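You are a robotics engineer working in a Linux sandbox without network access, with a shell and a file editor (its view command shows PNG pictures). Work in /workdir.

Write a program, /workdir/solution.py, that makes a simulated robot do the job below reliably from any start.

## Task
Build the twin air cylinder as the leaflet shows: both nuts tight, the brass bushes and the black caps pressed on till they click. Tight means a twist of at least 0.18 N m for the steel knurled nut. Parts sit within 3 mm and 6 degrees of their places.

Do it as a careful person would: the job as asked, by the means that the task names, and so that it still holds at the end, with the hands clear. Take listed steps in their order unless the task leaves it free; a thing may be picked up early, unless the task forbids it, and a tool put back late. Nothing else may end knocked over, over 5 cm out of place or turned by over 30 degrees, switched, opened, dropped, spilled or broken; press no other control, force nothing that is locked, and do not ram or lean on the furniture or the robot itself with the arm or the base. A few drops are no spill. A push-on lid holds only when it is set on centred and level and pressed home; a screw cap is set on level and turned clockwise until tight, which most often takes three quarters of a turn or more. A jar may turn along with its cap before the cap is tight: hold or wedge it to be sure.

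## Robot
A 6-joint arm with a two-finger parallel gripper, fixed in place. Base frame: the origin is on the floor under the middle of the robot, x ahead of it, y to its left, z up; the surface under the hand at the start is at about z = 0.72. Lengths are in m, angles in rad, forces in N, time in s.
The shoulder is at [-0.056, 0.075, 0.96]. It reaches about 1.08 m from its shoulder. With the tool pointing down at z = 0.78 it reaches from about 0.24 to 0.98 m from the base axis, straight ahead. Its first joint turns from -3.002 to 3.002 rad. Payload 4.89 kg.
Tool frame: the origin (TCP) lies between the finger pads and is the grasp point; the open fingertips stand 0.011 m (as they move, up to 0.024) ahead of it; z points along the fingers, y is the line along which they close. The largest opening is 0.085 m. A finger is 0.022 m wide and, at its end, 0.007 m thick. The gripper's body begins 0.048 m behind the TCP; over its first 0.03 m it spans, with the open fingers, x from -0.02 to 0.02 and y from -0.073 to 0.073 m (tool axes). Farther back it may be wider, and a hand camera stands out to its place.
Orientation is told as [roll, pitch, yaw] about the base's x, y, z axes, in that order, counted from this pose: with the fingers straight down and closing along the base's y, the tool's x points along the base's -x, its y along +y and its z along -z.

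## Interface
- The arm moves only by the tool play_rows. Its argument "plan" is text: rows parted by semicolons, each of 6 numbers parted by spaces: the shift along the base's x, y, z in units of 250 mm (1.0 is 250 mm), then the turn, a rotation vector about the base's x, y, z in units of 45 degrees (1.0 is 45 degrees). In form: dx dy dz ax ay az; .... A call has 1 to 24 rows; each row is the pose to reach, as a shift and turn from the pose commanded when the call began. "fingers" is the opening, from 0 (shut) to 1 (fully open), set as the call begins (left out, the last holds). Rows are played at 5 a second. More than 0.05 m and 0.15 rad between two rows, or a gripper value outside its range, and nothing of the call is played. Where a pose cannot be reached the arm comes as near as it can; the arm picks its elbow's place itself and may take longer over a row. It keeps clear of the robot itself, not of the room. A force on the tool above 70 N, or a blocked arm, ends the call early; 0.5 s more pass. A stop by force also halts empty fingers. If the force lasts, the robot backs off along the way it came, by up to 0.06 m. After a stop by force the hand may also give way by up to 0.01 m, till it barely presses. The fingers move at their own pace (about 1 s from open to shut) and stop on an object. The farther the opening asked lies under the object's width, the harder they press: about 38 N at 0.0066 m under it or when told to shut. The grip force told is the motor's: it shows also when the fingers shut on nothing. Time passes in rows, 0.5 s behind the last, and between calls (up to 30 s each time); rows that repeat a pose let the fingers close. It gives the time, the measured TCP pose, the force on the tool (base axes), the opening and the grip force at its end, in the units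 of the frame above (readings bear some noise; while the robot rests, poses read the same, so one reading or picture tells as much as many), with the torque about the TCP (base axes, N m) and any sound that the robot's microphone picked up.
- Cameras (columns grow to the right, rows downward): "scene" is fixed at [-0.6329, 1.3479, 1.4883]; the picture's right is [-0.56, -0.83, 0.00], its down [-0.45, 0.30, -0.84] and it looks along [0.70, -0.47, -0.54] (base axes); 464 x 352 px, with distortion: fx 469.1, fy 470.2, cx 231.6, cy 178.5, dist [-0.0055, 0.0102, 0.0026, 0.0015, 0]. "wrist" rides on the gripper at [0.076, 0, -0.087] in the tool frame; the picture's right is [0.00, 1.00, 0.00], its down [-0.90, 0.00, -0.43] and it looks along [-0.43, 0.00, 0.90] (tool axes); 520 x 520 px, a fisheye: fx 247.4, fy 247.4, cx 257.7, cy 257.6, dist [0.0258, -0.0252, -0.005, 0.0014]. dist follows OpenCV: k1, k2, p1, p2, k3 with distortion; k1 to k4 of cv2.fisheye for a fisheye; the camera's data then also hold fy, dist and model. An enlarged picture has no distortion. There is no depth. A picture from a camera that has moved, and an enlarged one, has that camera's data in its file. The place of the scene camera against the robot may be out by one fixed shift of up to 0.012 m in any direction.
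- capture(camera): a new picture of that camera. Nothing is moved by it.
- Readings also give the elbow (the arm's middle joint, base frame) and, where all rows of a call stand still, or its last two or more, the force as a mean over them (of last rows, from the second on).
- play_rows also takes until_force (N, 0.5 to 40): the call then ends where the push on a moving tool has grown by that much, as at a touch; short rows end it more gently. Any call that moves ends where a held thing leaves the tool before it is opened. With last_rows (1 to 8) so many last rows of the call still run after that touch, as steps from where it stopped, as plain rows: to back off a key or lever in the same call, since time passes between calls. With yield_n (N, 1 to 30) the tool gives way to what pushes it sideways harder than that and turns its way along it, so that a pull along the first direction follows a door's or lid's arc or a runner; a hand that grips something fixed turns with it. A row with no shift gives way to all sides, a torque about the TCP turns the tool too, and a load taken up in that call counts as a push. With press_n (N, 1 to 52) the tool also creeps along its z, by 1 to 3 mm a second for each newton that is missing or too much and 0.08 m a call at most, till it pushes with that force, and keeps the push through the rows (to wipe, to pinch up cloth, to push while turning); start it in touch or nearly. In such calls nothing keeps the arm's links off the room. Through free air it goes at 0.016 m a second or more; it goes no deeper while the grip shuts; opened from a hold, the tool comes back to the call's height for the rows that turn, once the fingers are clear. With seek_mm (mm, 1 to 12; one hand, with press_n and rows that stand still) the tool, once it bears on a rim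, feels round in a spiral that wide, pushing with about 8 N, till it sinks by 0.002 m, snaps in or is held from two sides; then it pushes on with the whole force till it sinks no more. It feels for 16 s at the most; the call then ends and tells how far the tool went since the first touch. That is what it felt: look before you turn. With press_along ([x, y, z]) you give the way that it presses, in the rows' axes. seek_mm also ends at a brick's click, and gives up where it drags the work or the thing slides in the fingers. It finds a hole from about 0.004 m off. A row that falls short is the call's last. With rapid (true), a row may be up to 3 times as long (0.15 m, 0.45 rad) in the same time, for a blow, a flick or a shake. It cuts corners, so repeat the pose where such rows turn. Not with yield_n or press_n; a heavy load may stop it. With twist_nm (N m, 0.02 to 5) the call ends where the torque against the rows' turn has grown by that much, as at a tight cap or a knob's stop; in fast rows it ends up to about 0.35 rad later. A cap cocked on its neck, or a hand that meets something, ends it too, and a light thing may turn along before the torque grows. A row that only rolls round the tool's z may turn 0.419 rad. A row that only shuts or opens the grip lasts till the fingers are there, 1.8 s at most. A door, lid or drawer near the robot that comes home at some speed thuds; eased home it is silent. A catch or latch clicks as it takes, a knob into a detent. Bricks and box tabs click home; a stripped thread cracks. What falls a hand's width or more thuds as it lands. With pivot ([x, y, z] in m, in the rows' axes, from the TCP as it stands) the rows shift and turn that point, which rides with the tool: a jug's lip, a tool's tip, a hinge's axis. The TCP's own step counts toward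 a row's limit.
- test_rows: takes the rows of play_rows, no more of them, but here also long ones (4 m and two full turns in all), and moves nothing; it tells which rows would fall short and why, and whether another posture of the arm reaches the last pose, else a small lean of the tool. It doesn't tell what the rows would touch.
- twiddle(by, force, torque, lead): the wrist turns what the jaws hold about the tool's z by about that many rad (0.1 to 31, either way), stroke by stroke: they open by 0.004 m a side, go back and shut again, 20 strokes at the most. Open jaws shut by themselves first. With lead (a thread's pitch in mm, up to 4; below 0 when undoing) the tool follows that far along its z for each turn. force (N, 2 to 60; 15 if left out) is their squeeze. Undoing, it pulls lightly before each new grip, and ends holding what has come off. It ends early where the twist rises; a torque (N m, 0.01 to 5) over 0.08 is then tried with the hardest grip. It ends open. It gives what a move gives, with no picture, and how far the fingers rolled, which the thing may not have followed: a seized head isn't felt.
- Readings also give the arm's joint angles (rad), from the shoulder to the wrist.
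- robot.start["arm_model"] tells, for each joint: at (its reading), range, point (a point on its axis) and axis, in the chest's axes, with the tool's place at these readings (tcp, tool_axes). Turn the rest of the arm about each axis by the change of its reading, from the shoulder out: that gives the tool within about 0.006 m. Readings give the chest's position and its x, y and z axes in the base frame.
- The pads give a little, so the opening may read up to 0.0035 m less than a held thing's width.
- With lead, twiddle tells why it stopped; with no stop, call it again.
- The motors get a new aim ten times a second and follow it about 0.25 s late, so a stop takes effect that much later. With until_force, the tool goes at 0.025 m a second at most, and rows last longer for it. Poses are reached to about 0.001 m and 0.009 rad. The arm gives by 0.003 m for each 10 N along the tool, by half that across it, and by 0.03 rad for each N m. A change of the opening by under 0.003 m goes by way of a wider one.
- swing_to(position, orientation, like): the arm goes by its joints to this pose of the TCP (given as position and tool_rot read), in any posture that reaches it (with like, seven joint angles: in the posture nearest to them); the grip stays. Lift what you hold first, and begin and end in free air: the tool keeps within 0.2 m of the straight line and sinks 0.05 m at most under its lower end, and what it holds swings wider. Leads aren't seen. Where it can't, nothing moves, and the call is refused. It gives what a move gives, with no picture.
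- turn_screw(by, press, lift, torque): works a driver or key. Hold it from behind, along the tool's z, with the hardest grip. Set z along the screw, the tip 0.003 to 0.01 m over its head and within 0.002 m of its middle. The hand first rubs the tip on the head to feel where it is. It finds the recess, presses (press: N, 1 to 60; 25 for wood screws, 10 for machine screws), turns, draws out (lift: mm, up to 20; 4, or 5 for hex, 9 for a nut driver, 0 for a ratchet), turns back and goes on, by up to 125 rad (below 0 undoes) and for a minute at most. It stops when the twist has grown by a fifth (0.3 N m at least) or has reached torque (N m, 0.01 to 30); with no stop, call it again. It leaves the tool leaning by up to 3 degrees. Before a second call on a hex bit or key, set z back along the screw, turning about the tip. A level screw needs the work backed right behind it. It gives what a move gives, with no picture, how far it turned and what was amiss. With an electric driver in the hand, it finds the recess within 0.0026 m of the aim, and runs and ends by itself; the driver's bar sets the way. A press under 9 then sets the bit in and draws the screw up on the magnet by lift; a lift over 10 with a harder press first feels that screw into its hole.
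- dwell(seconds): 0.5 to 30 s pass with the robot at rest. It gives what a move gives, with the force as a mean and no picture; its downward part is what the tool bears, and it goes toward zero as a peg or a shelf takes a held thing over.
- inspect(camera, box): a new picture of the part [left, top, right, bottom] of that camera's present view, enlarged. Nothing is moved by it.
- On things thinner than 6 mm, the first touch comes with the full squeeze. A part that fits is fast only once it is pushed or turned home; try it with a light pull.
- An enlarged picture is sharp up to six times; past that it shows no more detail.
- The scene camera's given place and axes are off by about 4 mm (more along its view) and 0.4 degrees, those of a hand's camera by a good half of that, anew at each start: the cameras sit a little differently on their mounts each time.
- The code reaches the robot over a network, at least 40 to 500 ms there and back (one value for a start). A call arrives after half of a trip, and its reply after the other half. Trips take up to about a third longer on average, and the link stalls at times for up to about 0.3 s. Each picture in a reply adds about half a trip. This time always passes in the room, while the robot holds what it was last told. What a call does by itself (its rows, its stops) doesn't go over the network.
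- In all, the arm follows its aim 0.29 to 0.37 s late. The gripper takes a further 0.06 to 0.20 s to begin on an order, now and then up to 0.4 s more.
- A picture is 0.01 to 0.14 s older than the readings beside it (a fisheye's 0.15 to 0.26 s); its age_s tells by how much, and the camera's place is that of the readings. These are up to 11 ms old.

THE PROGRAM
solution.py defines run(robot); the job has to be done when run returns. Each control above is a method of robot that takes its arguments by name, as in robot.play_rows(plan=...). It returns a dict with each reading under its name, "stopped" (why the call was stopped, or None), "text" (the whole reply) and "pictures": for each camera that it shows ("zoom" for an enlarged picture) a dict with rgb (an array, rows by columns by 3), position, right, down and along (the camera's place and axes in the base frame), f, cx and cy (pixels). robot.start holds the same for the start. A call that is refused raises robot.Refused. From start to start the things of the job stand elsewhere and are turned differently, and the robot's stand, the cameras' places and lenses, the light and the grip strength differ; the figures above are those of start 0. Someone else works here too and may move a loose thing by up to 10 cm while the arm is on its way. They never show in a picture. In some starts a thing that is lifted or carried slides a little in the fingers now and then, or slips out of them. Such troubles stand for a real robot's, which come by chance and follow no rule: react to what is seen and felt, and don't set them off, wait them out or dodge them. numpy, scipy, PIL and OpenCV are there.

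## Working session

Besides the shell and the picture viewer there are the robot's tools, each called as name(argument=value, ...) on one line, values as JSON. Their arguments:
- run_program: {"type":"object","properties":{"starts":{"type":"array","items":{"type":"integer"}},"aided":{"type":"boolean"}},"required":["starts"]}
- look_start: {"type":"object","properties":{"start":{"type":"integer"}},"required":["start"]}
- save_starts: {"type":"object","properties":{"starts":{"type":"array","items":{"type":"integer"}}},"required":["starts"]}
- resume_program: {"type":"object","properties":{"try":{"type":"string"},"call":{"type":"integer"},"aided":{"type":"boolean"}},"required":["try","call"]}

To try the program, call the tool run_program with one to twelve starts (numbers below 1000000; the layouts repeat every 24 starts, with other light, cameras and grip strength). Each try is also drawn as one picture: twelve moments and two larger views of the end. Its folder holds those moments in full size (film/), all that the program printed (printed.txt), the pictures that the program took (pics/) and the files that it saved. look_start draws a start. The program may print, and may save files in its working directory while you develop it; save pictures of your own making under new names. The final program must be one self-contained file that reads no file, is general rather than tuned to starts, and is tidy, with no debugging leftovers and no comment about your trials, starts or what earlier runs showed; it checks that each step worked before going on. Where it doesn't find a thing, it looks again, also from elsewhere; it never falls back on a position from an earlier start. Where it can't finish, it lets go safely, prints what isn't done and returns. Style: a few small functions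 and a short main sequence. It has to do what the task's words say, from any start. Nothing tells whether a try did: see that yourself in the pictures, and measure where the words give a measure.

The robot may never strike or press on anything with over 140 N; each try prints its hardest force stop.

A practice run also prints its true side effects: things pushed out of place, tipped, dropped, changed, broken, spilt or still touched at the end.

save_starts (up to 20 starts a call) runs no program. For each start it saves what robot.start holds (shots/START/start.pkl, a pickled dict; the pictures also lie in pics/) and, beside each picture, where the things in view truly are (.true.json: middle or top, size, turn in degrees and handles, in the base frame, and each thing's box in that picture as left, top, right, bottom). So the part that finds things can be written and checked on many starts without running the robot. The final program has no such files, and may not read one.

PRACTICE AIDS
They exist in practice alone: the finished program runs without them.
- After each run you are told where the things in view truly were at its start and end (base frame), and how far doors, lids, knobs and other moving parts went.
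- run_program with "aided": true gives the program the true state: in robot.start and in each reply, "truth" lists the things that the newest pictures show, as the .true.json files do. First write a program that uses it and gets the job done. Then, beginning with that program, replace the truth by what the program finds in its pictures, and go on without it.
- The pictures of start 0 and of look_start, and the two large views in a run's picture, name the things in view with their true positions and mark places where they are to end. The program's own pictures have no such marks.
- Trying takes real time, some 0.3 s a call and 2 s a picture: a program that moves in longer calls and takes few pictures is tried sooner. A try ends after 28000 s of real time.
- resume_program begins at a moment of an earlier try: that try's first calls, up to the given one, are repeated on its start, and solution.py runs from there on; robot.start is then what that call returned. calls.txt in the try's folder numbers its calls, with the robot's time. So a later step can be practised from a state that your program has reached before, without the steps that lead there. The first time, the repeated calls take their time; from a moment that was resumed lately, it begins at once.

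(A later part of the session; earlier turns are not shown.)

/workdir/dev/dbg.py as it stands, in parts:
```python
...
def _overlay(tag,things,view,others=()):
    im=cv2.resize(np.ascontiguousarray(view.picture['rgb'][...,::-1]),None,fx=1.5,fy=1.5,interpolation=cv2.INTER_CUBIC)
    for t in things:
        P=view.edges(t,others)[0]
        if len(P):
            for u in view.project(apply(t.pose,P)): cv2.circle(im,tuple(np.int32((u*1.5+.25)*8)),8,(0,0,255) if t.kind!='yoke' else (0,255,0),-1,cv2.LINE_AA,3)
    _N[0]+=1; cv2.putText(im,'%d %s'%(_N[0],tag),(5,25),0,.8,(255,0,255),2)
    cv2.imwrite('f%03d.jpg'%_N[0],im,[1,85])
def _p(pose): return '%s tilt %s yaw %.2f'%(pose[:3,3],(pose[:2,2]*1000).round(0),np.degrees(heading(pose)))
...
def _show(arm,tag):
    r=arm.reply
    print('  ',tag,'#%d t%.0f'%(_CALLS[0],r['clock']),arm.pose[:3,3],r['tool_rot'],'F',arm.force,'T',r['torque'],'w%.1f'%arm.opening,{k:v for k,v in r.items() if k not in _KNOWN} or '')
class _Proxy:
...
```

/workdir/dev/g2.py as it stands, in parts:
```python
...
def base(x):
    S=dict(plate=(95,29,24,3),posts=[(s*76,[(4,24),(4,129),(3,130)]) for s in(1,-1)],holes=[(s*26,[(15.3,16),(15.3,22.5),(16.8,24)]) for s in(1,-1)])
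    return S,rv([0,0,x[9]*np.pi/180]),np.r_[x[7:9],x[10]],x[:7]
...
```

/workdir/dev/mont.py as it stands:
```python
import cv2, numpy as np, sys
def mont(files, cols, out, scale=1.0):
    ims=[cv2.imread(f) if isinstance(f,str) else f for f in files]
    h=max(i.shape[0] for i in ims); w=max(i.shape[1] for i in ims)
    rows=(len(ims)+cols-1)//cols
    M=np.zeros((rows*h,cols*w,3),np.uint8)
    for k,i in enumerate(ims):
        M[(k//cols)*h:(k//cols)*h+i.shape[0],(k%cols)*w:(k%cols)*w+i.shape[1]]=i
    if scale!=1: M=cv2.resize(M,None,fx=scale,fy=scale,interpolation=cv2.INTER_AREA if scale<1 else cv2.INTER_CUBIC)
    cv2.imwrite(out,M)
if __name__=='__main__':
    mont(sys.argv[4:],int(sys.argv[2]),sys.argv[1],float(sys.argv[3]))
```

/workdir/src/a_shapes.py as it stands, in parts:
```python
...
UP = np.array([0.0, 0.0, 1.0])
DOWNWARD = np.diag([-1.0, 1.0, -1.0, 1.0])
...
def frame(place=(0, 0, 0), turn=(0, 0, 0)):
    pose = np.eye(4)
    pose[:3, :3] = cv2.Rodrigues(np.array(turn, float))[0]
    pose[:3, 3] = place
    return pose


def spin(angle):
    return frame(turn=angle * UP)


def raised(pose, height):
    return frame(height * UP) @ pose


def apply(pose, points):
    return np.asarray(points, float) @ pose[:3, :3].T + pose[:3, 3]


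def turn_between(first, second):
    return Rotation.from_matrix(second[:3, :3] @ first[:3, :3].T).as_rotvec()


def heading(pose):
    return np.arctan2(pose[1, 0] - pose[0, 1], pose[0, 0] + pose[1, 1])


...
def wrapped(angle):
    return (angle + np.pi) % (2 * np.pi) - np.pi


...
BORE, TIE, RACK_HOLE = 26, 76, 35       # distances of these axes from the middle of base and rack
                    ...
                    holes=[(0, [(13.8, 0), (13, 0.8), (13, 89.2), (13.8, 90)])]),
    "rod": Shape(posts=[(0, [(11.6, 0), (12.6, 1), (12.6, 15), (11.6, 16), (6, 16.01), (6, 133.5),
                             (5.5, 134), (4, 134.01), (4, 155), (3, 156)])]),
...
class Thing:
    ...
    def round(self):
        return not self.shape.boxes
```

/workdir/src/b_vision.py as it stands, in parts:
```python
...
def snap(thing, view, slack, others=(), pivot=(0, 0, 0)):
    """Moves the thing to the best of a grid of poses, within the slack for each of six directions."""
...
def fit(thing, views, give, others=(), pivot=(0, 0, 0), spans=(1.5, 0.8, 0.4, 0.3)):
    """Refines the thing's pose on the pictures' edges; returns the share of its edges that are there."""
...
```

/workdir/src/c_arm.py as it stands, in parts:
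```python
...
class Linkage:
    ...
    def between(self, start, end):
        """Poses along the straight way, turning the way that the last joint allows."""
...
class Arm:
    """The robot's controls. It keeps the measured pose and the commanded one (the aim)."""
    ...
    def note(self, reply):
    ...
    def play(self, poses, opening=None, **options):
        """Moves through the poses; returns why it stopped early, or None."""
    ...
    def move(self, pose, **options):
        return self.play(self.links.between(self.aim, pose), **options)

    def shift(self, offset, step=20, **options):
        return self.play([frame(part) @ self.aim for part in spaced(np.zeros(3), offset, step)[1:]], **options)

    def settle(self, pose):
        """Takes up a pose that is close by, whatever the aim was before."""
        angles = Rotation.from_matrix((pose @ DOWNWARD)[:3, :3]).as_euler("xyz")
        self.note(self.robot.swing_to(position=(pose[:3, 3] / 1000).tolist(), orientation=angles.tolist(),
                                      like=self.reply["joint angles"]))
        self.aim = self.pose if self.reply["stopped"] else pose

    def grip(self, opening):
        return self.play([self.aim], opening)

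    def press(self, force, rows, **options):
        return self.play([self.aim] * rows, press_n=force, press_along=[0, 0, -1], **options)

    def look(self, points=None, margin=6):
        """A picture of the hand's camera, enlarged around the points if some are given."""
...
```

```bash
cd /workdir/runs/008_start6; tr -s ' ' < printed.txt | cut -c1-330 | head -70
```

```text
mount [ 0.53 -1.25 0.97] [-4.79 3.86 -6.05] 0.8742236024844721 [622.23 28.28 719.89] tilt [0. 0.] yaw 139.62
0.8909090909090909 [622.3 28.28 720.07] tilt [0. 0.] yaw 139.64
0.8763769889840881 [622.28 28.24 720.26] tilt [0. 0.] yaw 139.58
0.907928388746803 [622.15 28.31 719.72] tilt [0. 0.] yaw 139.66
0.8660399529964747 [622.27 28.4 719.75] tilt [0. 0.] yaw 139.59
barrel seen 0.7947882736156352 [385.12 508.72 719.89] tilt [0. 0.] yaw 28.65
 grip #13 t28 [384.6 508. 807.7] [0.001, 0.0, 0.498] F [-0.04 0.2 0.12] T [-0.01, -0.02, -0.04] w29.4 
 expect [ 0.8 0.3 -87.81] tilt [0. 1.] yaw 0.11
 held 0.8691275167785235 [ 0.74 -0.01 -87.95] tilt [ 2. -1.] yaw 0.11
 aligned 0 [ 0.15 -0.04 0.16] [ 0.54 -0.52 2.77]
 press #20 t40 [641.6 12.1 828.3] [0.0, -0.002, -0.704] F [-0.14 -0.05 -1.12] T [0.01, 0.04, -0.03] w29.4 
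 rel [0.25 0.06 4.46]
 press #21 t42 [641.7 12.1 823.7] [0.0, -0.002, -0.704] F [-0.36 0.21 1.67] T [-0.02, 0.04, -0.03] w29.4 
 rel [ 0.35 0.06 -0.14]
 press #22 t43 [641.7 12. 823.7] [0.0, -0.002, -0.704] F [-1.2 0.24 4.53] T [-0.03, 0.06, 0.0] w29.4 
 rel [ 0.35 -0.04 -0.14]
 open #23 t45 [641.7 12. 823.7] [0.0, -0.002, -0.704] F [-0.06 -0.02 -0.11] T [-0.01, 0.01, 0.02] w39.9 
 up #24 t46 [641.6 11.4 862. ] [0.0, -0.004, -0.704] F [-0.3 -0.6 0.4] T [-0.01, 0.01, 0.0] w39.9 
barrel seen 0.8013029315960912 [743.54 100.48 719.89] tilt [0. 0.] yaw -45.84
 grip #29 t54 [743.9 100.4 807.2] [0.0, -0.002, -0.798] F [-0.15 0.1 0.21] T [0.04, -0.02, -0.03] w29.9 
 expect [ -0.48 -0.2 -87.31] tilt [2. 0.] yaw -0.11
 held 0.8566666666666667 [ -0.82 -0.32 -87.68] tilt [4. 3.] yaw -0.11
 aligned 11 [0.22 0.13 1.23] [ 1.6 -0.53 -2.21]
 press #46 t75 [602.4 44.8 829.1] [0.005, -0.003, -0.705] F [ 0.08 -0.17 -1.39] T [0.04, -0.02, 0.02] w29.9 
 rel [-0.38 0.13 5.53]
 press #47 t76 [603.1 44.8 823.1] [0.005, -0.003, -0.705] F [-0.01 0.03 -0.56] T [0.02, 0.04, -0.02] w29.9 
 rel [ 0.32 0.13 -0.47]
 press #48 t77 [603.1 44.9 823.1] [0.003, -0.003, -0.705] F [-0.16 0.73 4.46] T [-0.07, 0.03, 0.01] w29.9 
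 rel [ 0.21 0.1 -0.47]
 open #49 t79 [603. 44.8 823.1] [0.005, -0.003, -0.705] F [-0.15 0.17 0.09] T [0.02, 0.01, 0.01] w39.9 
 up #50 t81 [602.6 44.9 861.2] [0.005, -0.003, -0.705] F [-0.1 -0.1 -0.6] T [-0.02, 0.01, 0.0] w39.9 
rod seen 0.7150395778364116 [576.21 413.54 724.89] tilt [0. 0.] yaw 45.84
 grip #55 t90 [575.6 414.2 857.3] [-0.003, 0.0, 0.803] F [-0.12 -0.06 0.38] T [0.04, 0.01, 0.04] w11.8 
 expect [ -0.05 -0.51 -132.41] tilt [ 0. -3.] yaw -0.17
 held 0.6271186440677966 [ 0.05 -0.42 -132.91] tilt [5. 3.] yaw -0.17
 host 0.8009049773755657 [-0.29 -0.03 90. ] [641.66 11.28 735.89] tilt [1. 1.] yaw -0.00
 aligned 9 [-0.14 -0.21 1. ] [2.21 0.88 0.81]
 press #70 t111 [641.5 11.6 939.1] [0.004, -0.003, -0.701] F [ 0.06 -0.15 -1.67] T [0.0, 0.01, -0.01] w11.8 
 rel [ 0.16 -0.01 70.3 ]
 press #71 t114 [641.5 11.2 916.1] [0.004, -0.003, -0.701] F [ 0.04 0.07 -1.79] T [-0.01, -0.01, 0.04] w11.8 
 rel [ 0.16 -0.41 47.3 ]
 press #72 t116 [641.9 11.4 892.6] [0.004, -0.003, -0.701] F [ 0.15 0.22 -1.7 ] T [0.01, 0.0, 0.01] w11.8 
 rel [ 0.56 -0.21 23.8 ]
 press #73 t119 [641.5 11.2 870.5] [0.004, -0.003, -0.701] F [ 0.22 -0.09 -1.83] T [-0.01, -0.01, -0.01] w11.8 
 rel [ 0.16 -0.41 1.7 ]
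 press #74 t122 [641.9 11.4 868.1] [0.002, -0.003, -0.701] F [-0.5 -0.14 3.21] T [0.02, 0.09, 0.01] w11.8 
 rel [ 0.39 -0.41 -0.7 ]
 open #75 t124 [641.9 11.4 868.2] [0.002, -0.003, -0.701] F [-0.14 -0.07 -0.15] T [0.01, 0.0, 0.0] w22.0 
 up #76 t125 [641.5 11.3 904.7] [0.004, -0.003, -0.701] F [-1.2 0.2 0.2] T [-0.04, -0.02, 0.02] w22.0 
rod seen 0.7142857142857143 [625.83 363.95 724.89] tilt [0. 0.] yaw 45.84
 grip #81 t135 [625.4 363.7 857.7] [0.003, -0.002, 0.796] F [0.1 0.1 0.06] T [-0.03, 0.02, -0.01] w12.2 
 expect [ 0.22 -0.53 -132.81] tilt [2. 3.] yaw 0.23
 held 0.6854838709677419 [ -0.13 -0.54 -132.9 ] tilt [5. 4.] yaw 0.23
 host 0.8153153153153153 [ 0.4 0.24 90. ] [602.53 45.21 735.89] tilt [3. 2.] yaw -0.00
 aligned 13 [ 0.13 -0.76 0.31] [4.01 0.44 1.79]
 press #101 t160 [602.6 44.5 939.6] [0.007, -0.002, -0.707] F [ 0.03 0.27 -1.79] T [0.02, 0.03, 0.0] w12.2 
 rel [ 0.13 -0.66 70.81]
 press #102 t163 [602.9 44.3 916.9] [0.007, -0.002, -0.707] F [-0.12 0.21 -1.54] T [0.06, 0.03, 0.02] w12.2 
 rel [ 0.43 -0.86 48.11]
 press #103 t166 [602.6 44.2 894.3] [0.005, -0.005, -0.707] F [-0.04 0.46 -1.6 ] T [0.13, 0.02, -0.01] w12.2 
 rel [ 0.26 -1.42 25.51]
 press #104 t168 [602.9 44.2 873.1] [0.004, -0.005, -0.707] F [-0.03 0.65 -1.66] T [0.07, 0.01, 0.04] w12.2 
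 rel [ 0.47 -1.52 4.31]
 press #105 t171 [602.9 44.4 868.6] [0.002, -0.007, -0.707] F [-0.79 0.53 3.6 ] T [0.02, 0.09, -0.02] w12.2 
 rel [ 0.5 -1.7 -0.18]
 open #106 t173 [602.8 44.4 868.5] [0.004, -0.007, -0.707] F [ 0.22 -0.02 -0.18] T [-0.01, 0.0, 0.01] w22.3 
 up #107 t175 [602.1 42.9 905.5] [0.004, -0.007, -0.707] F [-0.2 0. 0. ] T [0.0, 0.02, -0.01] w22.3 
sleeve seen 0.9483568075117371 [438.39 448.84 719.89] tilt [0. 0.] yaw -45.84
 grip #112 t184 [438.5 448.7 763.8] [0.0, 0.0, -0.803] F [ 0.11 -0.09 -0.11] T [-0.01, 0.01, 0.01] w21.4 
 expect [ -0.18 0.02 -43.91] tilt [0. 0.] yaw 0.17
```

```bash
cd /workdir; sed -i 's/(12.6, 15), (11.6, 16), (6, 16.01)/(12.6, 13), (11.6, 14), (6, 14.01)/' src/a_shapes.py; cat > dev/e2.py <<'E'
def run(robot):
    S=pickle.load(open('/workdir/runs/008_start6/state.pkl','rb'))
    now=robot.start; robot=_Proxy(robot); robot.start=S['start']; arm=Arm(robot); arm.note(now); arm.aim=arm.pose; arm.mount=S['mount']; _CALLS[0]=164
    goal=frame((600,-50,960),.3*UP)@DOWNWARD
    arm.shift(20*UP); arm.move(goal)
    for name,kw in(('plain',{}),('yield',dict(yield_n=30)),('press',dict(press_n=1,press_along=[0,0,-1])),('until',dict(until_force=20))):
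      for rep in range(3):
        arm.settle(raised(goal,3*rep)); print(name,end=' ')
        for i in range(5):
            e=(arm.pose-goal)[:3,3]; print(e.round(1),end=' ')
            arm.play([frame(-e*(1,1,0))@arm.aim],**kw)
        print()
    arm.settle(goal)
    for i in range(30): arm.play([raised(goal,(i+1)%2*1.0)]); print((arm.pose-arm.aim)[:3,3].round(1),end='')
    print()
    for i in range(8): arm.play([raised(arm.aim,-3)],yield_n=30); print((arm.pose-goal)[:3,3].round(1),end='')
E
cat > dev/b.sh <<'E'
cd /workdir; cat src/a_shapes.py src/b_vision.py src/c_arm.py dev/dbg.py dev/$1 > solution.py; python3 -c "import solution"
E
sh dev/b.sh e2.py; cd runs/008_start6; python3 ../../dev/mont.py ../../dev/m.png 4 0.55 f002.jpg f005.jpg f006.jpg f009.jpg f010.jpg f013.jpg f014.jpg f017.jpg
```

```text
(no output)
```

resume_program(try="008_start6", call=164, aided=true)

```text
start 6: the program ran to its end; ended at 366 s after 113 calls; force stops 0; side effects: none; picture: runs/009_start6/film.png
truly, at the start (base frame, m): cylinder base middle [0.628, 0.036, 0.785], turned 139.0 degrees; blue cylinder head middle [0.92, 0.009, 0.73], turned -33.0 degrees; red yoke middle [0.879, 0.218, 0.726], turned 12.0 degrees; cylinder barrel middle [0.385, 0.509, 0.765], turned 103.0 degrees; piston rod middle [0.576, 0.414, 0.803], turned -45.0 degrees; white stop sleeve middle [0.439, 0.449, 0.735], turned -130.0 degrees; cylinder barrel middle [0.743, 0.101, 0.765], turned -117.0 degrees; piston rod middle [0.626, 0.364, 0.803], turned -45.0 degrees; white stop sleeve middle [0.491, 0.096, 0.735], turned 88.0 degrees; steel knurled nut middle [0.81, 0.12, 0.73], turned 129.0 degrees; brass guide bush middle [0.646, 0.24, 0.732], turned 149.0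 degrees; black buffer cap middle [0.798, 0.173, 0.729], turned -155.0 degrees; steel knurled nut middle [0.854, 0.333, 0.73], turned 117.0 degrees; brass guide bush middle [0.55, 0.161, 0.732], turned 20.0 degrees; black buffer cap middle [0.902, 0.139, 0.729], turned 94.0 degrees
truly, at the end (base frame, m): cylinder base middle [0.628, 0.036, 0.785], turned 139.0 degrees; blue cylinder head middle [0.92, 0.009, 0.73], turned -33.0 degrees; red yoke middle [0.879, 0.218, 0.726], turned 12.0 degrees; cylinder barrel middle [0.642, 0.011, 0.781], turned 34.0 degrees; piston rod middle [0.642, 0.011, 0.814], turned -131.0 degrees; cylinder barrel middle [0.603, 0.045, 0.781], turned -112.0 degrees; piston rod middle [0.603, 0.045, 0.814], turned -131.0 degrees; steel knurled nut middle [0.81, 0.12, 0.73], turned 129.0 degrees; brass guide bush middle [0.646, 0.24, 0.732], turned 149.0 degrees; black buffer cap middle [0.798, 0.173, 0.729], turned -155.0 degrees; steel knurled nut middle [0.854, 0.333, 0.73], turned 117.0 degrees; brass guide bush middle [0.55, 0.161, 0.732], turned 20.0 degrees; black buffer cap middle [0.902, 0.139, 0.729], turned 94.0 degrees
plain [-0.2  0.   0.1] [-0.1  0.   0. ] [-0.1  0.   0. ] [ 0.3 -1.1  0. ] [0.4 1.2 1.2] 
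plain [-0.1  0.   3.2] [-0.1  0.   3.1] [-0.1  0.   3.1] [-0.1  0.   3.1] [ 1.2 -0.2  1.8] 
plain [-0.6  0.1  6.1] [ 1.  -0.2  6.2] [-0.4  0.3  6.3] [ 0.8 -0.1  5.3] [-0.3 -0.7  5.4] 
yield [-0.4 -0.3 -0.1] [0.5 0.  0. ] [-0.7  0.5  0. ] [0.8 0.  0. ] [-0.2 -0.4  0.3] 
yield [-0.2 -0.4  3.3] [0.4 1.  3.1] [-0.1 -0.5  3. ] [-0.1 -0.5  3. ] [-0.5  0.3  3. ] 
yield [-0.3 -0.6  6.2] [0.6 1.  6.2] [-0.1 -0.3  6.2] [-0.1 -0.3  6.2] [-0.1 -0.3  6.2] 
press [-0.1 -0.6  0.1] [ 0.3  0.9 -0.5] [-0.1 -0.5 -0.4] [-0.7  0.3 -1.6] [ 0.5 -0.1 -1.6] 
press [-0.1 -0.2  2.8] [-0.2 -0.3  2.7] [0.1 0.9 2.9] [-0.2 -0.4  1.9] [-0.2 -0.3  1.9] 
press [ 0.  -0.4  5.9] [ 0.  -0.4  5.7] [0.5 0.9 4.9] [-0.1 -0.5  5.1] [-0.5  0.5  5.1] 
until [-0.2 -0.2 -0.1] [ 0.7  0.  -0.1] [ 0.   1.1 -0.2] [ 0.4 -0.9 -0.9] [-0.5  0.9  0. ] 
until [0.1 0.  3.6] [-0.1  0.1  2.5] [0.7 0.5 1.5] [-1.  -0.3  2.6] [-0.1  0.2  2.6] 
until [0.  0.  5.9] [0.1 0.  5.8] [-0.1  0.2  6.8] [ 0.6 -0.7  6.6] [-0.9 -0.2  5.7] 
[0.4 0.1 0.5][-0.8 -0.2  1.5][-0.8 -0.2  0.5][ 0.7 -0.7  1.5][ 0.7 -0.7  0.5][ 0.3  0.1 -0.6][ 0.1  0.2 -0.4][ 0.2  0.3 -0.3][ 0.2  0.1 -0.4][ 0.1  0.1 -0.5][ 0.2  0.1 -0.2][ 0.3  0.1 -0.5][0.3 0.2 0.5][0.3 0.2 1.4][0.3 0.2 0.5][ 0.8 -0.8  0.5][-0.2 -1.3  0.6][0.2 0.2 0.4][0.2 0.2 0.9][ 0.2  0.2 -0.5][ 0.2  0.4 -0.3][ 0.1  0.4 -1.2][-0.2 -1.  -1.1][-0.2 -1.  -0.1][-0.3 -1.1  0.1][-1.3 -1.4 -0.1][-0.8 -0.1  0.1][-0.7 -0.2 -0.2][-0.7 -0.2 -1.1][ 0.7 -0.6 -0.1]
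[ 0.8 -0.5 -3. ][ 0.7 -0.7 -6.1][ 0.6 -0.5 -9.3][  0.8  -0.6 -12.3][  0.7  -0.6 -15.1][  0.7  -0.6 -18. ][  0.8  -0.5 -21.2][  0.7  -0.4 -24.3]
```

View /workdir/dev/m.png

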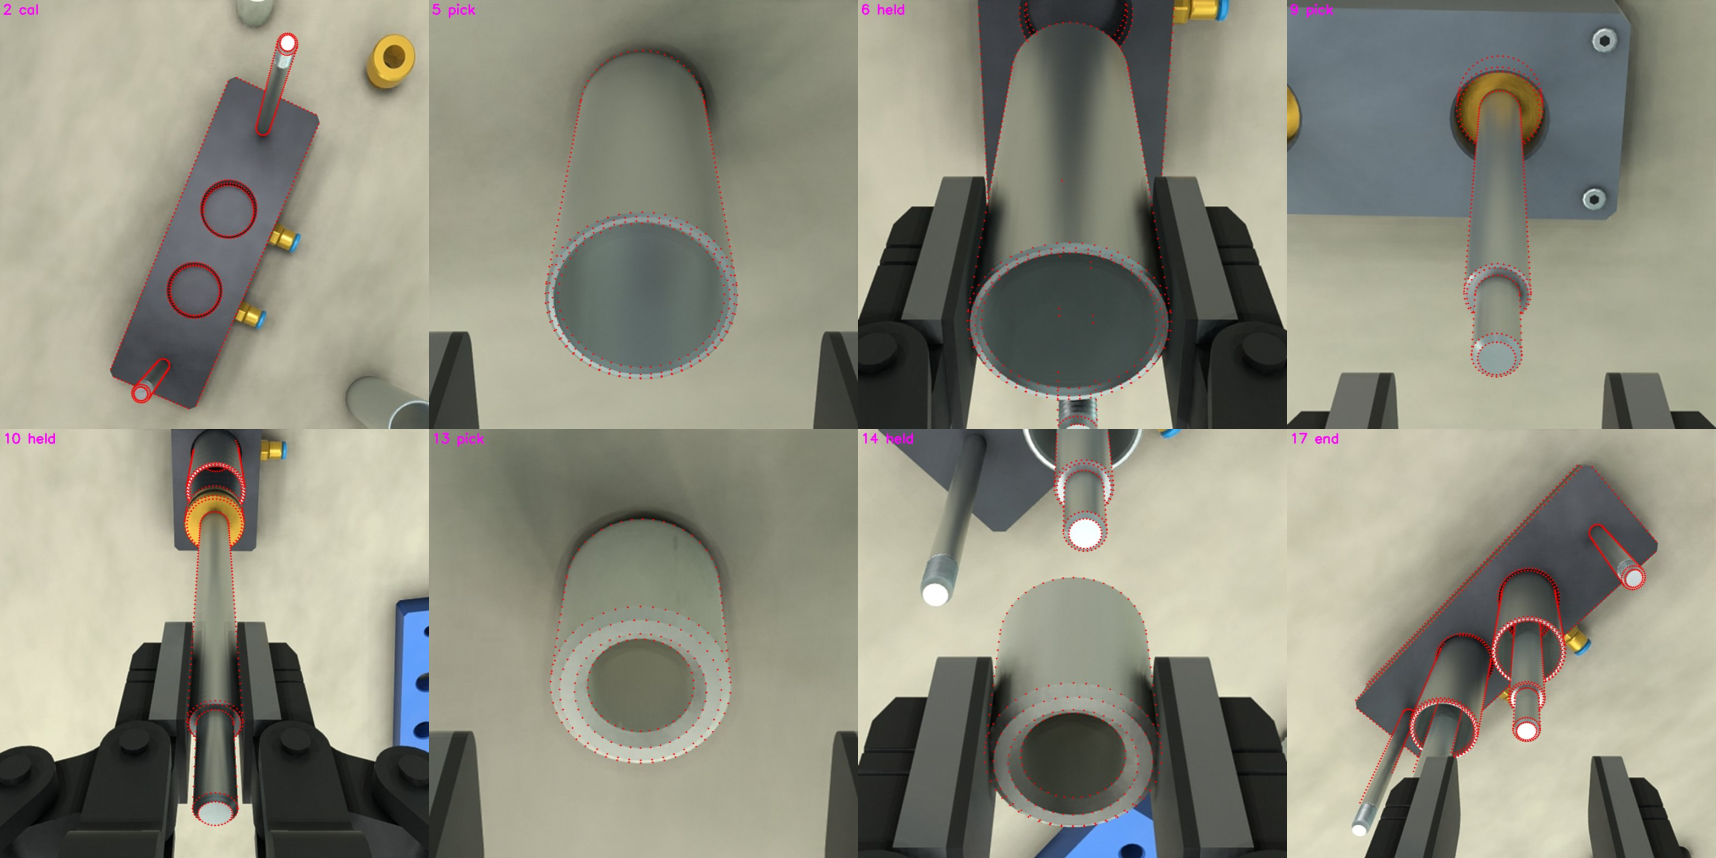

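```bash
cd /workdir; cat > dev/common.py <<'E'
def setup(robot,path):
    global arm,T,get,base,table,by,built,ROBOT
    S=pickle.load(open('/workdir/runs/%s/state.pkl'%path,'rb'))
    now=robot.start; ROBOT=robot=_Proxy(robot); robot.start=S['start']; arm=Arm(robot); arm.note(now); arm.aim=arm.pose; arm.mount=S['mount']
    T=[Thing(k,p,f) for k,p,f in S['T']]; get=lambda k:[t for t in T if t.kind==k]; base=get('base')[0]; table=base.pose[2,3]; by=wrapped(2*heading(base.pose))/2; built=[t for t in T if t.fitted]
    return robot
def save(): pickle.dump(dict(start=ROBOT.start,mount=arm.mount,T=[(t.kind,t.pose,t in built) for t in T]),open('state.pkl','wb'))
def hop(pose,h=1000,**k):
    a=arm.aim.copy(); a[2,3]=h; b=pose.copy(); b[2,3]=h
    arm.play(arm.links.between(arm.aim,a)+arm.links.between(a,b)+arm.links.between(b,pose)+[pose],**k)
def pick(t,gz,w,yaw):
    t.pose=frame(np.r_[t.pose[:2,3],table+5*(t.kind=='rod')],yaw*UP); G=frame(gz*UP)@DOWNWARD
    hop(raised(t.pose@G,t.height-gz+45),950,opening=w+16); v=arm.look(t.skin,12)
    snap(t,v,np.array((6,6,0,0,0,0 if t.round else .05))); s=fit(t,[v],(3,3,0,0,0,0 if t.round else .05)); print(t.kind,'seen',round(s,2),_p(t.pose)); _overlay('pick',[t],v)
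    arm.settle(raised(t.pose@G,t.height-gz+35)); arm.shift(-(t.height-gz+35)*UP,5,until_force=6); arm.grip(0); _show(arm,'grip')
    held=inv(arm.pose)@t.pose; print('   expect',_p(DOWNWARD@held)); return held
def inhand(t,held,gz,extra=()):
    t.pose=arm.pose@held; v=arm.look(np.vstack([t.skin,*extra])); t.pose=arm.pose@held
    s=fit(t,[v],(3,1,3,.02,.1,0 if t.round else .02),pivot=(gz-12)*UP); held=inv(arm.pose)@t.pose; print('   held',round(s,2),_p(DOWNWARD@held)); return held,v
def align(goal,held):
    p=goal@inv(held); arm.move(raised(p,3))
    for i in range(5):
        arm.settle(raised(p,i%2)); e=(arm.pose@held-goal)[:3,3]; print('   align',e,(turn_between(goal,arm.pose@held)*1e3).round(),end='')
        if norm(e[:2])<.35: break
        p=frame(-.7*e*(1,1,0))@p
    print()
def rel(held,seat): return (arm.pose@held-seat)[:3,3]
def tr(*ks): print('   truth',[(t['name'].split()[-1],t['centre'],t['yaw'],t['tilt']) for t in ROBOT.truth if t['name'].split()[-1] in ks])
E
cat dev/common.py - > dev/e3.py <<'E'
def run(robot):
    robot=setup(robot,'008_start6'); _CALLS[0]=164
    t=get('head')[0]; held=pick(t,25,42,heading(t.pose)); seat=frame(apply(base.pose,(0,0,102)),by*UP)
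    hop(raised(seat,80)@inv(held),950); held,v=inhand(t,held,25); _overlay('held',[t,base],v,built+[t])
    align(raised(seat,75),held); arm.shift(-40*UP,5,until_force=5); align(raised(seat,31),held)
    for k in range(4): arm.press(8,5); _show(arm,'press'); print('   rel',rel(held,seat))
    arm.grip(54); t.pose=seat; built.append(t); arm.shift(70*UP); arm.play([arm.aim]); v=arm.look(t.skin); print(fit(t,[v],(2,2,4,0,0,.02),built),_p(inv(seat)@t.pose)); _overlay('done',built,v,built); tr('head')
    for i,t in enumerate(get('nut')[:1]):
        held=pick(t,31,28,1.4); seat=frame(apply(base.pose,((2*i-1)*TIE,0,122)),by*UP)
        hop(raised(seat,8+38)@inv(held),960); held,v=inhand(t,held,31,[apply(seat,[(0,0,0),(15,0,0)])]); b=Thing('base',base.pose); print(fit(b,[v],(1,1,0,0,0,0),built[1:]+[t]),_p(inv(base.pose)@b.pose)); _overlay('held',[t,b],v,built[1:]+[t])
        align(raised(seat,11),held)
        for k in range(2): arm.press(5,4); _show(arm,'press'); print('   rel',rel(held,seat))
        save()
        for k in range(3):
            a=arm.aim; arm.play([a@spin(.1*j) for j in range(1,4)],press_n=5,twist_nm=.3); _show(arm,'turn'); print('   rel',rel(held,seat))
        arm.grip(36); _show(arm,'open'); arm.move(arm.aim@spin(-.9)); _show(arm,'back')
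        r=arm.note(robot.twiddle(by=6,force=20,torque=.3,lead=1.25)); print(r['text'][-400:]); _show(arm,'tw'); arm.aim=arm.pose; t.pose=seat
        v=arm.look(t.skin,20); snap(t,v,np.array([1,1,8,0,0,0])); print(fit(t,[v],(1,1,5,.02,.02,0)),_p(inv(seat)@t.pose)); _overlay('nut',[t],v); tr('nut','base')
        r=arm.note(robot.twiddle(by=31,force=20,torque=.3,lead=1.25)); print(r['text'][-400:]); _show(arm,'tw'); arm.aim=arm.pose; t.pose=seat
        v=arm.look(t.skin,20); snap(t,v,np.array([1,1,8,0,0,0])); print(fit(t,[v],(1,1,5,.02,.02,0)),_p(inv(seat)@t.pose)); _overlay('nut',[t],v); tr('nut','base')
E
sh dev/b.sh e3.py
```

```text
(no output)
```

resume_program(try="008_start6", call=164, aided=true)

```text
start 6: the program ran to its end; ended at 429 s after 54 calls; force stops 0; side effects: none; picture: runs/010_start6/film.png
truly, at the start (base frame, m): cylinder base middle [0.628, 0.036, 0.785], turned 139.0 degrees; blue cylinder head middle [0.92, 0.009, 0.73], turned -33.0 degrees; red yoke middle [0.879, 0.218, 0.726], turned 12.0 degrees; cylinder barrel middle [0.385, 0.509, 0.765], turned 103.0 degrees; piston rod middle [0.576, 0.414, 0.803], turned -45.0 degrees; white stop sleeve middle [0.439, 0.449, 0.735], turned -130.0 degrees; cylinder barrel middle [0.743, 0.101, 0.765], turned -117.0 degrees; piston rod middle [0.626, 0.364, 0.803], turned -45.0 degrees; white stop sleeve middle [0.491, 0.096, 0.735], turned 88.0 degrees; steel knurled nut middle [0.81, 0.12, 0.73], turned 129.0 degrees; brass guide bush middle [0.646, 0.24, 0.732], turned 149.0 degrees; black buffer cap middle [0.798, 0.173, 0.729], turned -155.0 degrees; steel knurled nut middle [0.854, 0.333, 0.73], turned 117.0 degrees; brass guide bush middle [0.55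, 0.161, 0.732], turned 20.0 degrees; black buffer cap middle [0.902, 0.139, 0.729], turned 94.0 degrees
truly, at the end (base frame, m): cylinder base middle [0.628, 0.036, 0.785], turned 139.0 degrees; blue cylinder head middle [0.622, 0.028, 0.831], turned -41.0 degrees; red yoke middle [0.879, 0.218, 0.726], turned 12.0 degrees; cylinder barrel middle [0.642, 0.012, 0.781], turned 34.0 degrees; cylinder barrel middle [0.603, 0.045, 0.781], turned -111.0 degrees; piston rod middle [0.603, 0.045, 0.814], turned -131.0 degrees; steel knurled nut middle [0.68, -0.021, 0.853], turned 8.0 degrees; brass guide bush middle [0.646, 0.24, 0.732], turned 149.0 degrees; black buffer cap middle [0.798, 0.173, 0.729], turned -155.0 degrees; steel knurled nut middle [0.854, 0.333, 0.73], turned 117.0 degrees; brass guide bush middle [0.55, 0.161, 0.732], turned 20.0 degrees; black buffer cap middle [0.902, 0.139, 0.729], turned 94.0 degrees
.26] [-2.  1.  3.]   align [-0.15 -0.39  0.74] [-2.  1.  3.]   align [-0.45  0.81  0.34] [-2.  1.  3.]
   press #208 t322 [679.9 -20.6 879.7] [0.0, 0.012, -0.702] F [-0.48 -0.16  1.98] T [-0.01, 0.05, 0.01] w27.3 
   rel [-0.15  0.21  6.74]
   press #209 t324 [679.9 -20.6 879.7] [0.0, 0.012, -0.702] F [-1.18  0.32  4.39] T [-0.03, 0.03, 0.02] w27.3 
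   rel [-0.15  0.21  6.74]
   turn #210 t325 [680.  -20.6 879.6] [0.0, 0.011, -1.004] F [-0.9  0.4  4.1] T [0.03, 0.05, 0.02] w27.3 
   rel [-0.08  0.16  6.64]
   turn #211 t326 [680.  -20.6 879.6] [0.0, 0.011, -1.3] F [-0.8  1.   4.2] T [0.02, 0.05, 0.05] w27.3 
   rel [-0.14  0.16  6.64]
   turn #212 t328 [680.2 -20.5 879.5] [-0.005, 0.008, -1.602] F [-0.7  0.9  3.6] T [0.04, -0.17, 0.02] w27.3 
   rel [-0.16  0.18  6.54]
   open #213 t329 [680.1 -20.5 879.5] [-0.004, 0.008, -1.602] F [ 0.17  0.18 -0.05] T [0.01, -0.02, 0.0] w36.5 
   back #214 t331 [680.3 -20.4 876.4] [-0.003, 0.009, -0.703] F [ 0.7 -0.1  0.1] T [-0.01, -0.03, 0.01] w36.5 
 0.8757]
tool_rot: [0.012, 0.017, -0.415]
wrist_force: [0.7, 0.3, 1.0]
mean force: [-0.15, -0.1, 0.09]
torque: [0.01, 0.0, -0.01]
grip_width: 0.042
gripper_force: 0.1
joint angles: [-0.257, 0.454, 0.0, 1.723, 2.159, 1.557, 0.159]
elbow: [0.2413, -0.042, 1.3424]
chest position: [0.0001, -0.0001, 0.9599]
chest axes: [[1.0, 0.0, 0.0], [0.0, 1.0, 0.0], [0.0, 0.0, 1.0]]
fingers rolled: 6.004
strokes: 4
   tw #215 t361 [680.  -20.7 875.7] [0.012, 0.017, -0.415] F [-0.15 -0.1   0.09] T [0.01, 0.0, -0.01] w42.0 {'fingers rolled': 6.004, 'strokes': 4}
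0.8674698795180723 [-0.24  0.26  5.  ] tilt [-3.  2.] yaw -0.00
   truth [('base', [0.628, 0.036, 0.785], 139.0, 0), ('nut', [0.68, -0.021, 0.857], -28.0, 0), ('nut', [0.854, 0.333, 0.73], 117.0, 0)]
]
tool_rot: [-0.017, -0.005, -2.867]
wrist_force: [0.0, -0.2, -0.4]
mean force: [0.13, -0.33, -0.1]
torque: [0.02, 0.04, 0.01]
grip_width: 0.0415
gripper_force: 0.1
joint angles: [-0.257, 0.457, 0.0, 1.726, 2.169, 1.559, 2.611]
elbow: [0.2421, -0.0386, 1.3403]
chest position: [0.0001, -0.0001, 0.9599]
chest axes: [[1.0, 0.0, 0.0], [0.0, 1.0, 0.0], [0.0, 0.0, 1.0]]
fingers rolled: 18.151
strokes: 7
   tw #217 t428 [679.8 -20.6 872.4] [-0.017, -0.005, -2.867] F [ 0.13 -0.33 -0.1 ] T [0.02, 0.04, 0.01] w41.5 {'fingers rolled': 18.151, 'strokes': 7}
0.8622754491017964 [-0.45  0.03  1.36] tilt [2. 4.] yaw -0.00
   truth [('base', [0.628, 0.036, 0.785], 139.0, 0), ('nut', [0.68, -0.021, 0.853], 8.0, 0), ('nut', [0.854, 0.333, 0.73], 117.0, 0)]
```

```bash
cd /workdir/runs/010_start6; tr -s ' ' < printed.txt | cut -c1-330 | head -38
```

```text
head seen 0.84 [920.04 9.09 719.89] tilt [0. 0.] yaw -32.17
 grip #169 t266 [919.7 9.5 745.3] [0.0, -0.002, -0.562] F [-0.14 -0.06 0.27] T [-0.14, -0.11, -0.04] w42.1 
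 expect [ 0.46 -0.17 -25.41] tilt [2. 0.] yaw 0.03
 held 0.82 [ -0.27 -0.17 -25.57] tilt [5. 2.] yaw 0.14
 align [ 0.45 -0.23 0.34] [2. 5. 0.] align [-0.75 0.47 1.24] [2. 5. 0.] align [ 0.05 -0.73 -0.26] [2. 5. 0.] align [0.45 0.77 0.54] [2. 5. 0.] align [-0.45 0.17 0.44] [2. 5. 0.]
 align [0.11 0.43 0.34] [1. 6. 0.] align [0.15 0.47 1.24] [2. 5. 0.] align [-0.25 -1.03 -0.16] [2. 5. 0.] align [0.15 0.57 1.04] [2. 5. 0.] align [-0.85 -0.33 -0.26] [2. 5. 0.]
 press #185 t286 [622.1 28.2 863.7] [0.0, 0.0, -0.707] F [ 0.16 -0.08 -3.91] T [0.0, -0.02, -0.01] w42.1 
 rel [-0.45 -0.03 16.24]
 press #186 t288 [622.1 28.3 849. ] [0.0, 0.0, -0.707] F [ 0.1 -0.18 -3.73] T [-0.01, 0.01, 0.0] w42.1 
 rel [-0.45 0.07 1.54]
 press #187 t290 [622.5 28.1 846.5] [0.0, -0.002, -0.707] F [-1.43 0.2 2.82] T [0.03, 0.06, -0.04] w42.1 
 rel [-0.01 -0.17 -0.96]
 press #188 t292 [622.5 28.1 846.4] [0.0, -0.002, -0.707] F [-1.61 0.14 3.88] T [-0.01, 0.02, 0.0] w42.1 
 rel [-0.01 -0.17 -1.06]
0.9027431421446384 [-0.21 -0.29 -1.06] tilt [0. 0.] yaw 0.05
 truth [('head', [0.622, 0.028, 0.831], -41.0, 0)]
nut seen 0.87 [809.63 120.04 719.89] tilt [0. 0.] yaw 80.21
 grip #198 t308 [809.8 119.5 751. ] [-0.001, 0.003, 1.4] F [-0.08 0.13 0.1 ] T [-0.01, -0.01, 0.0] w27.5 
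 expect [ 0.59 0.29 -31.11] tilt [-3. -1.] yaw -0.00
 held 0.86 [ 0.53 -0.06 -31.06] tilt [-13. 2.] yaw -0.00
0.6533333333333333 [0.12 0.05 0. ] tilt [0. 0.] yaw 0.00
 align [ 0.15 -0.39 0.34] [-2. 1. 3.] align [-0.39 0.76 1.14] [-3. 2. 3.] align [ 0.15 -0.59 -0.26] [-2. 1. 3.] align [-0.15 -0.39 0.74] [-2. 1. 3.] align [-0.45 0.81 0.34] [-2. 1. 3.]
 press #208 t322 [679.9 -20.6 879.7] [0.0, 0.012, -0.702] F [-0.48 -0.16 1.98] T [-0.01, 0.05, 0.01] w27.3 
 rel [-0.15 0.21 6.74]
 press #209 t324 [679.9 -20.6 879.7] [0.0, 0.012, -0.702] F [-1.18 0.32 4.39] T [-0.03, 0.03, 0.02] w27.3 
 rel [-0.15 0.21 6.74]
 turn #210 t325 [680. -20.6 879.6] [0.0, 0.011, -1.004] F [-0.9 0.4 4.1] T [0.03, 0.05, 0.02] w27.3 
 rel [-0.08 0.16 6.64]
 turn #211 t326 [680. -20.6 879.6] [0.0, 0.011, -1.3] F [-0.8 1. 4.2] T [0.02, 0.05, 0.05] w27.3 
 rel [-0.14 0.16 6.64]
 turn #212 t328 [680.2 -20.5 879.5] [-0.005, 0.008, -1.602] F [-0.7 0.9 3.6] T [0.04, -0.17, 0.02] w27.3 
 rel [-0.16 0.18 6.54]
 open #213 t329 [680.1 -20.5 879.5] [-0.004, 0.008, -1.602] F [ 0.17 0.18 -0.05] T [0.01, -0.02, 0.0] w36.5 
 back #214 t331 [680.3 -20.4 876.4] [-0.003, 0.009, -0.703] F [ 0.7 -0.1 0.1] T [-0.01, -0.03, 0.01] w36.5 
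 0.8757]
tool_rot: [0.012, 0.017, -0.415]
wrist_force: [0.7, 0.3, 1.0]
mean force: [-0.15, -0.1, 0.09]
```

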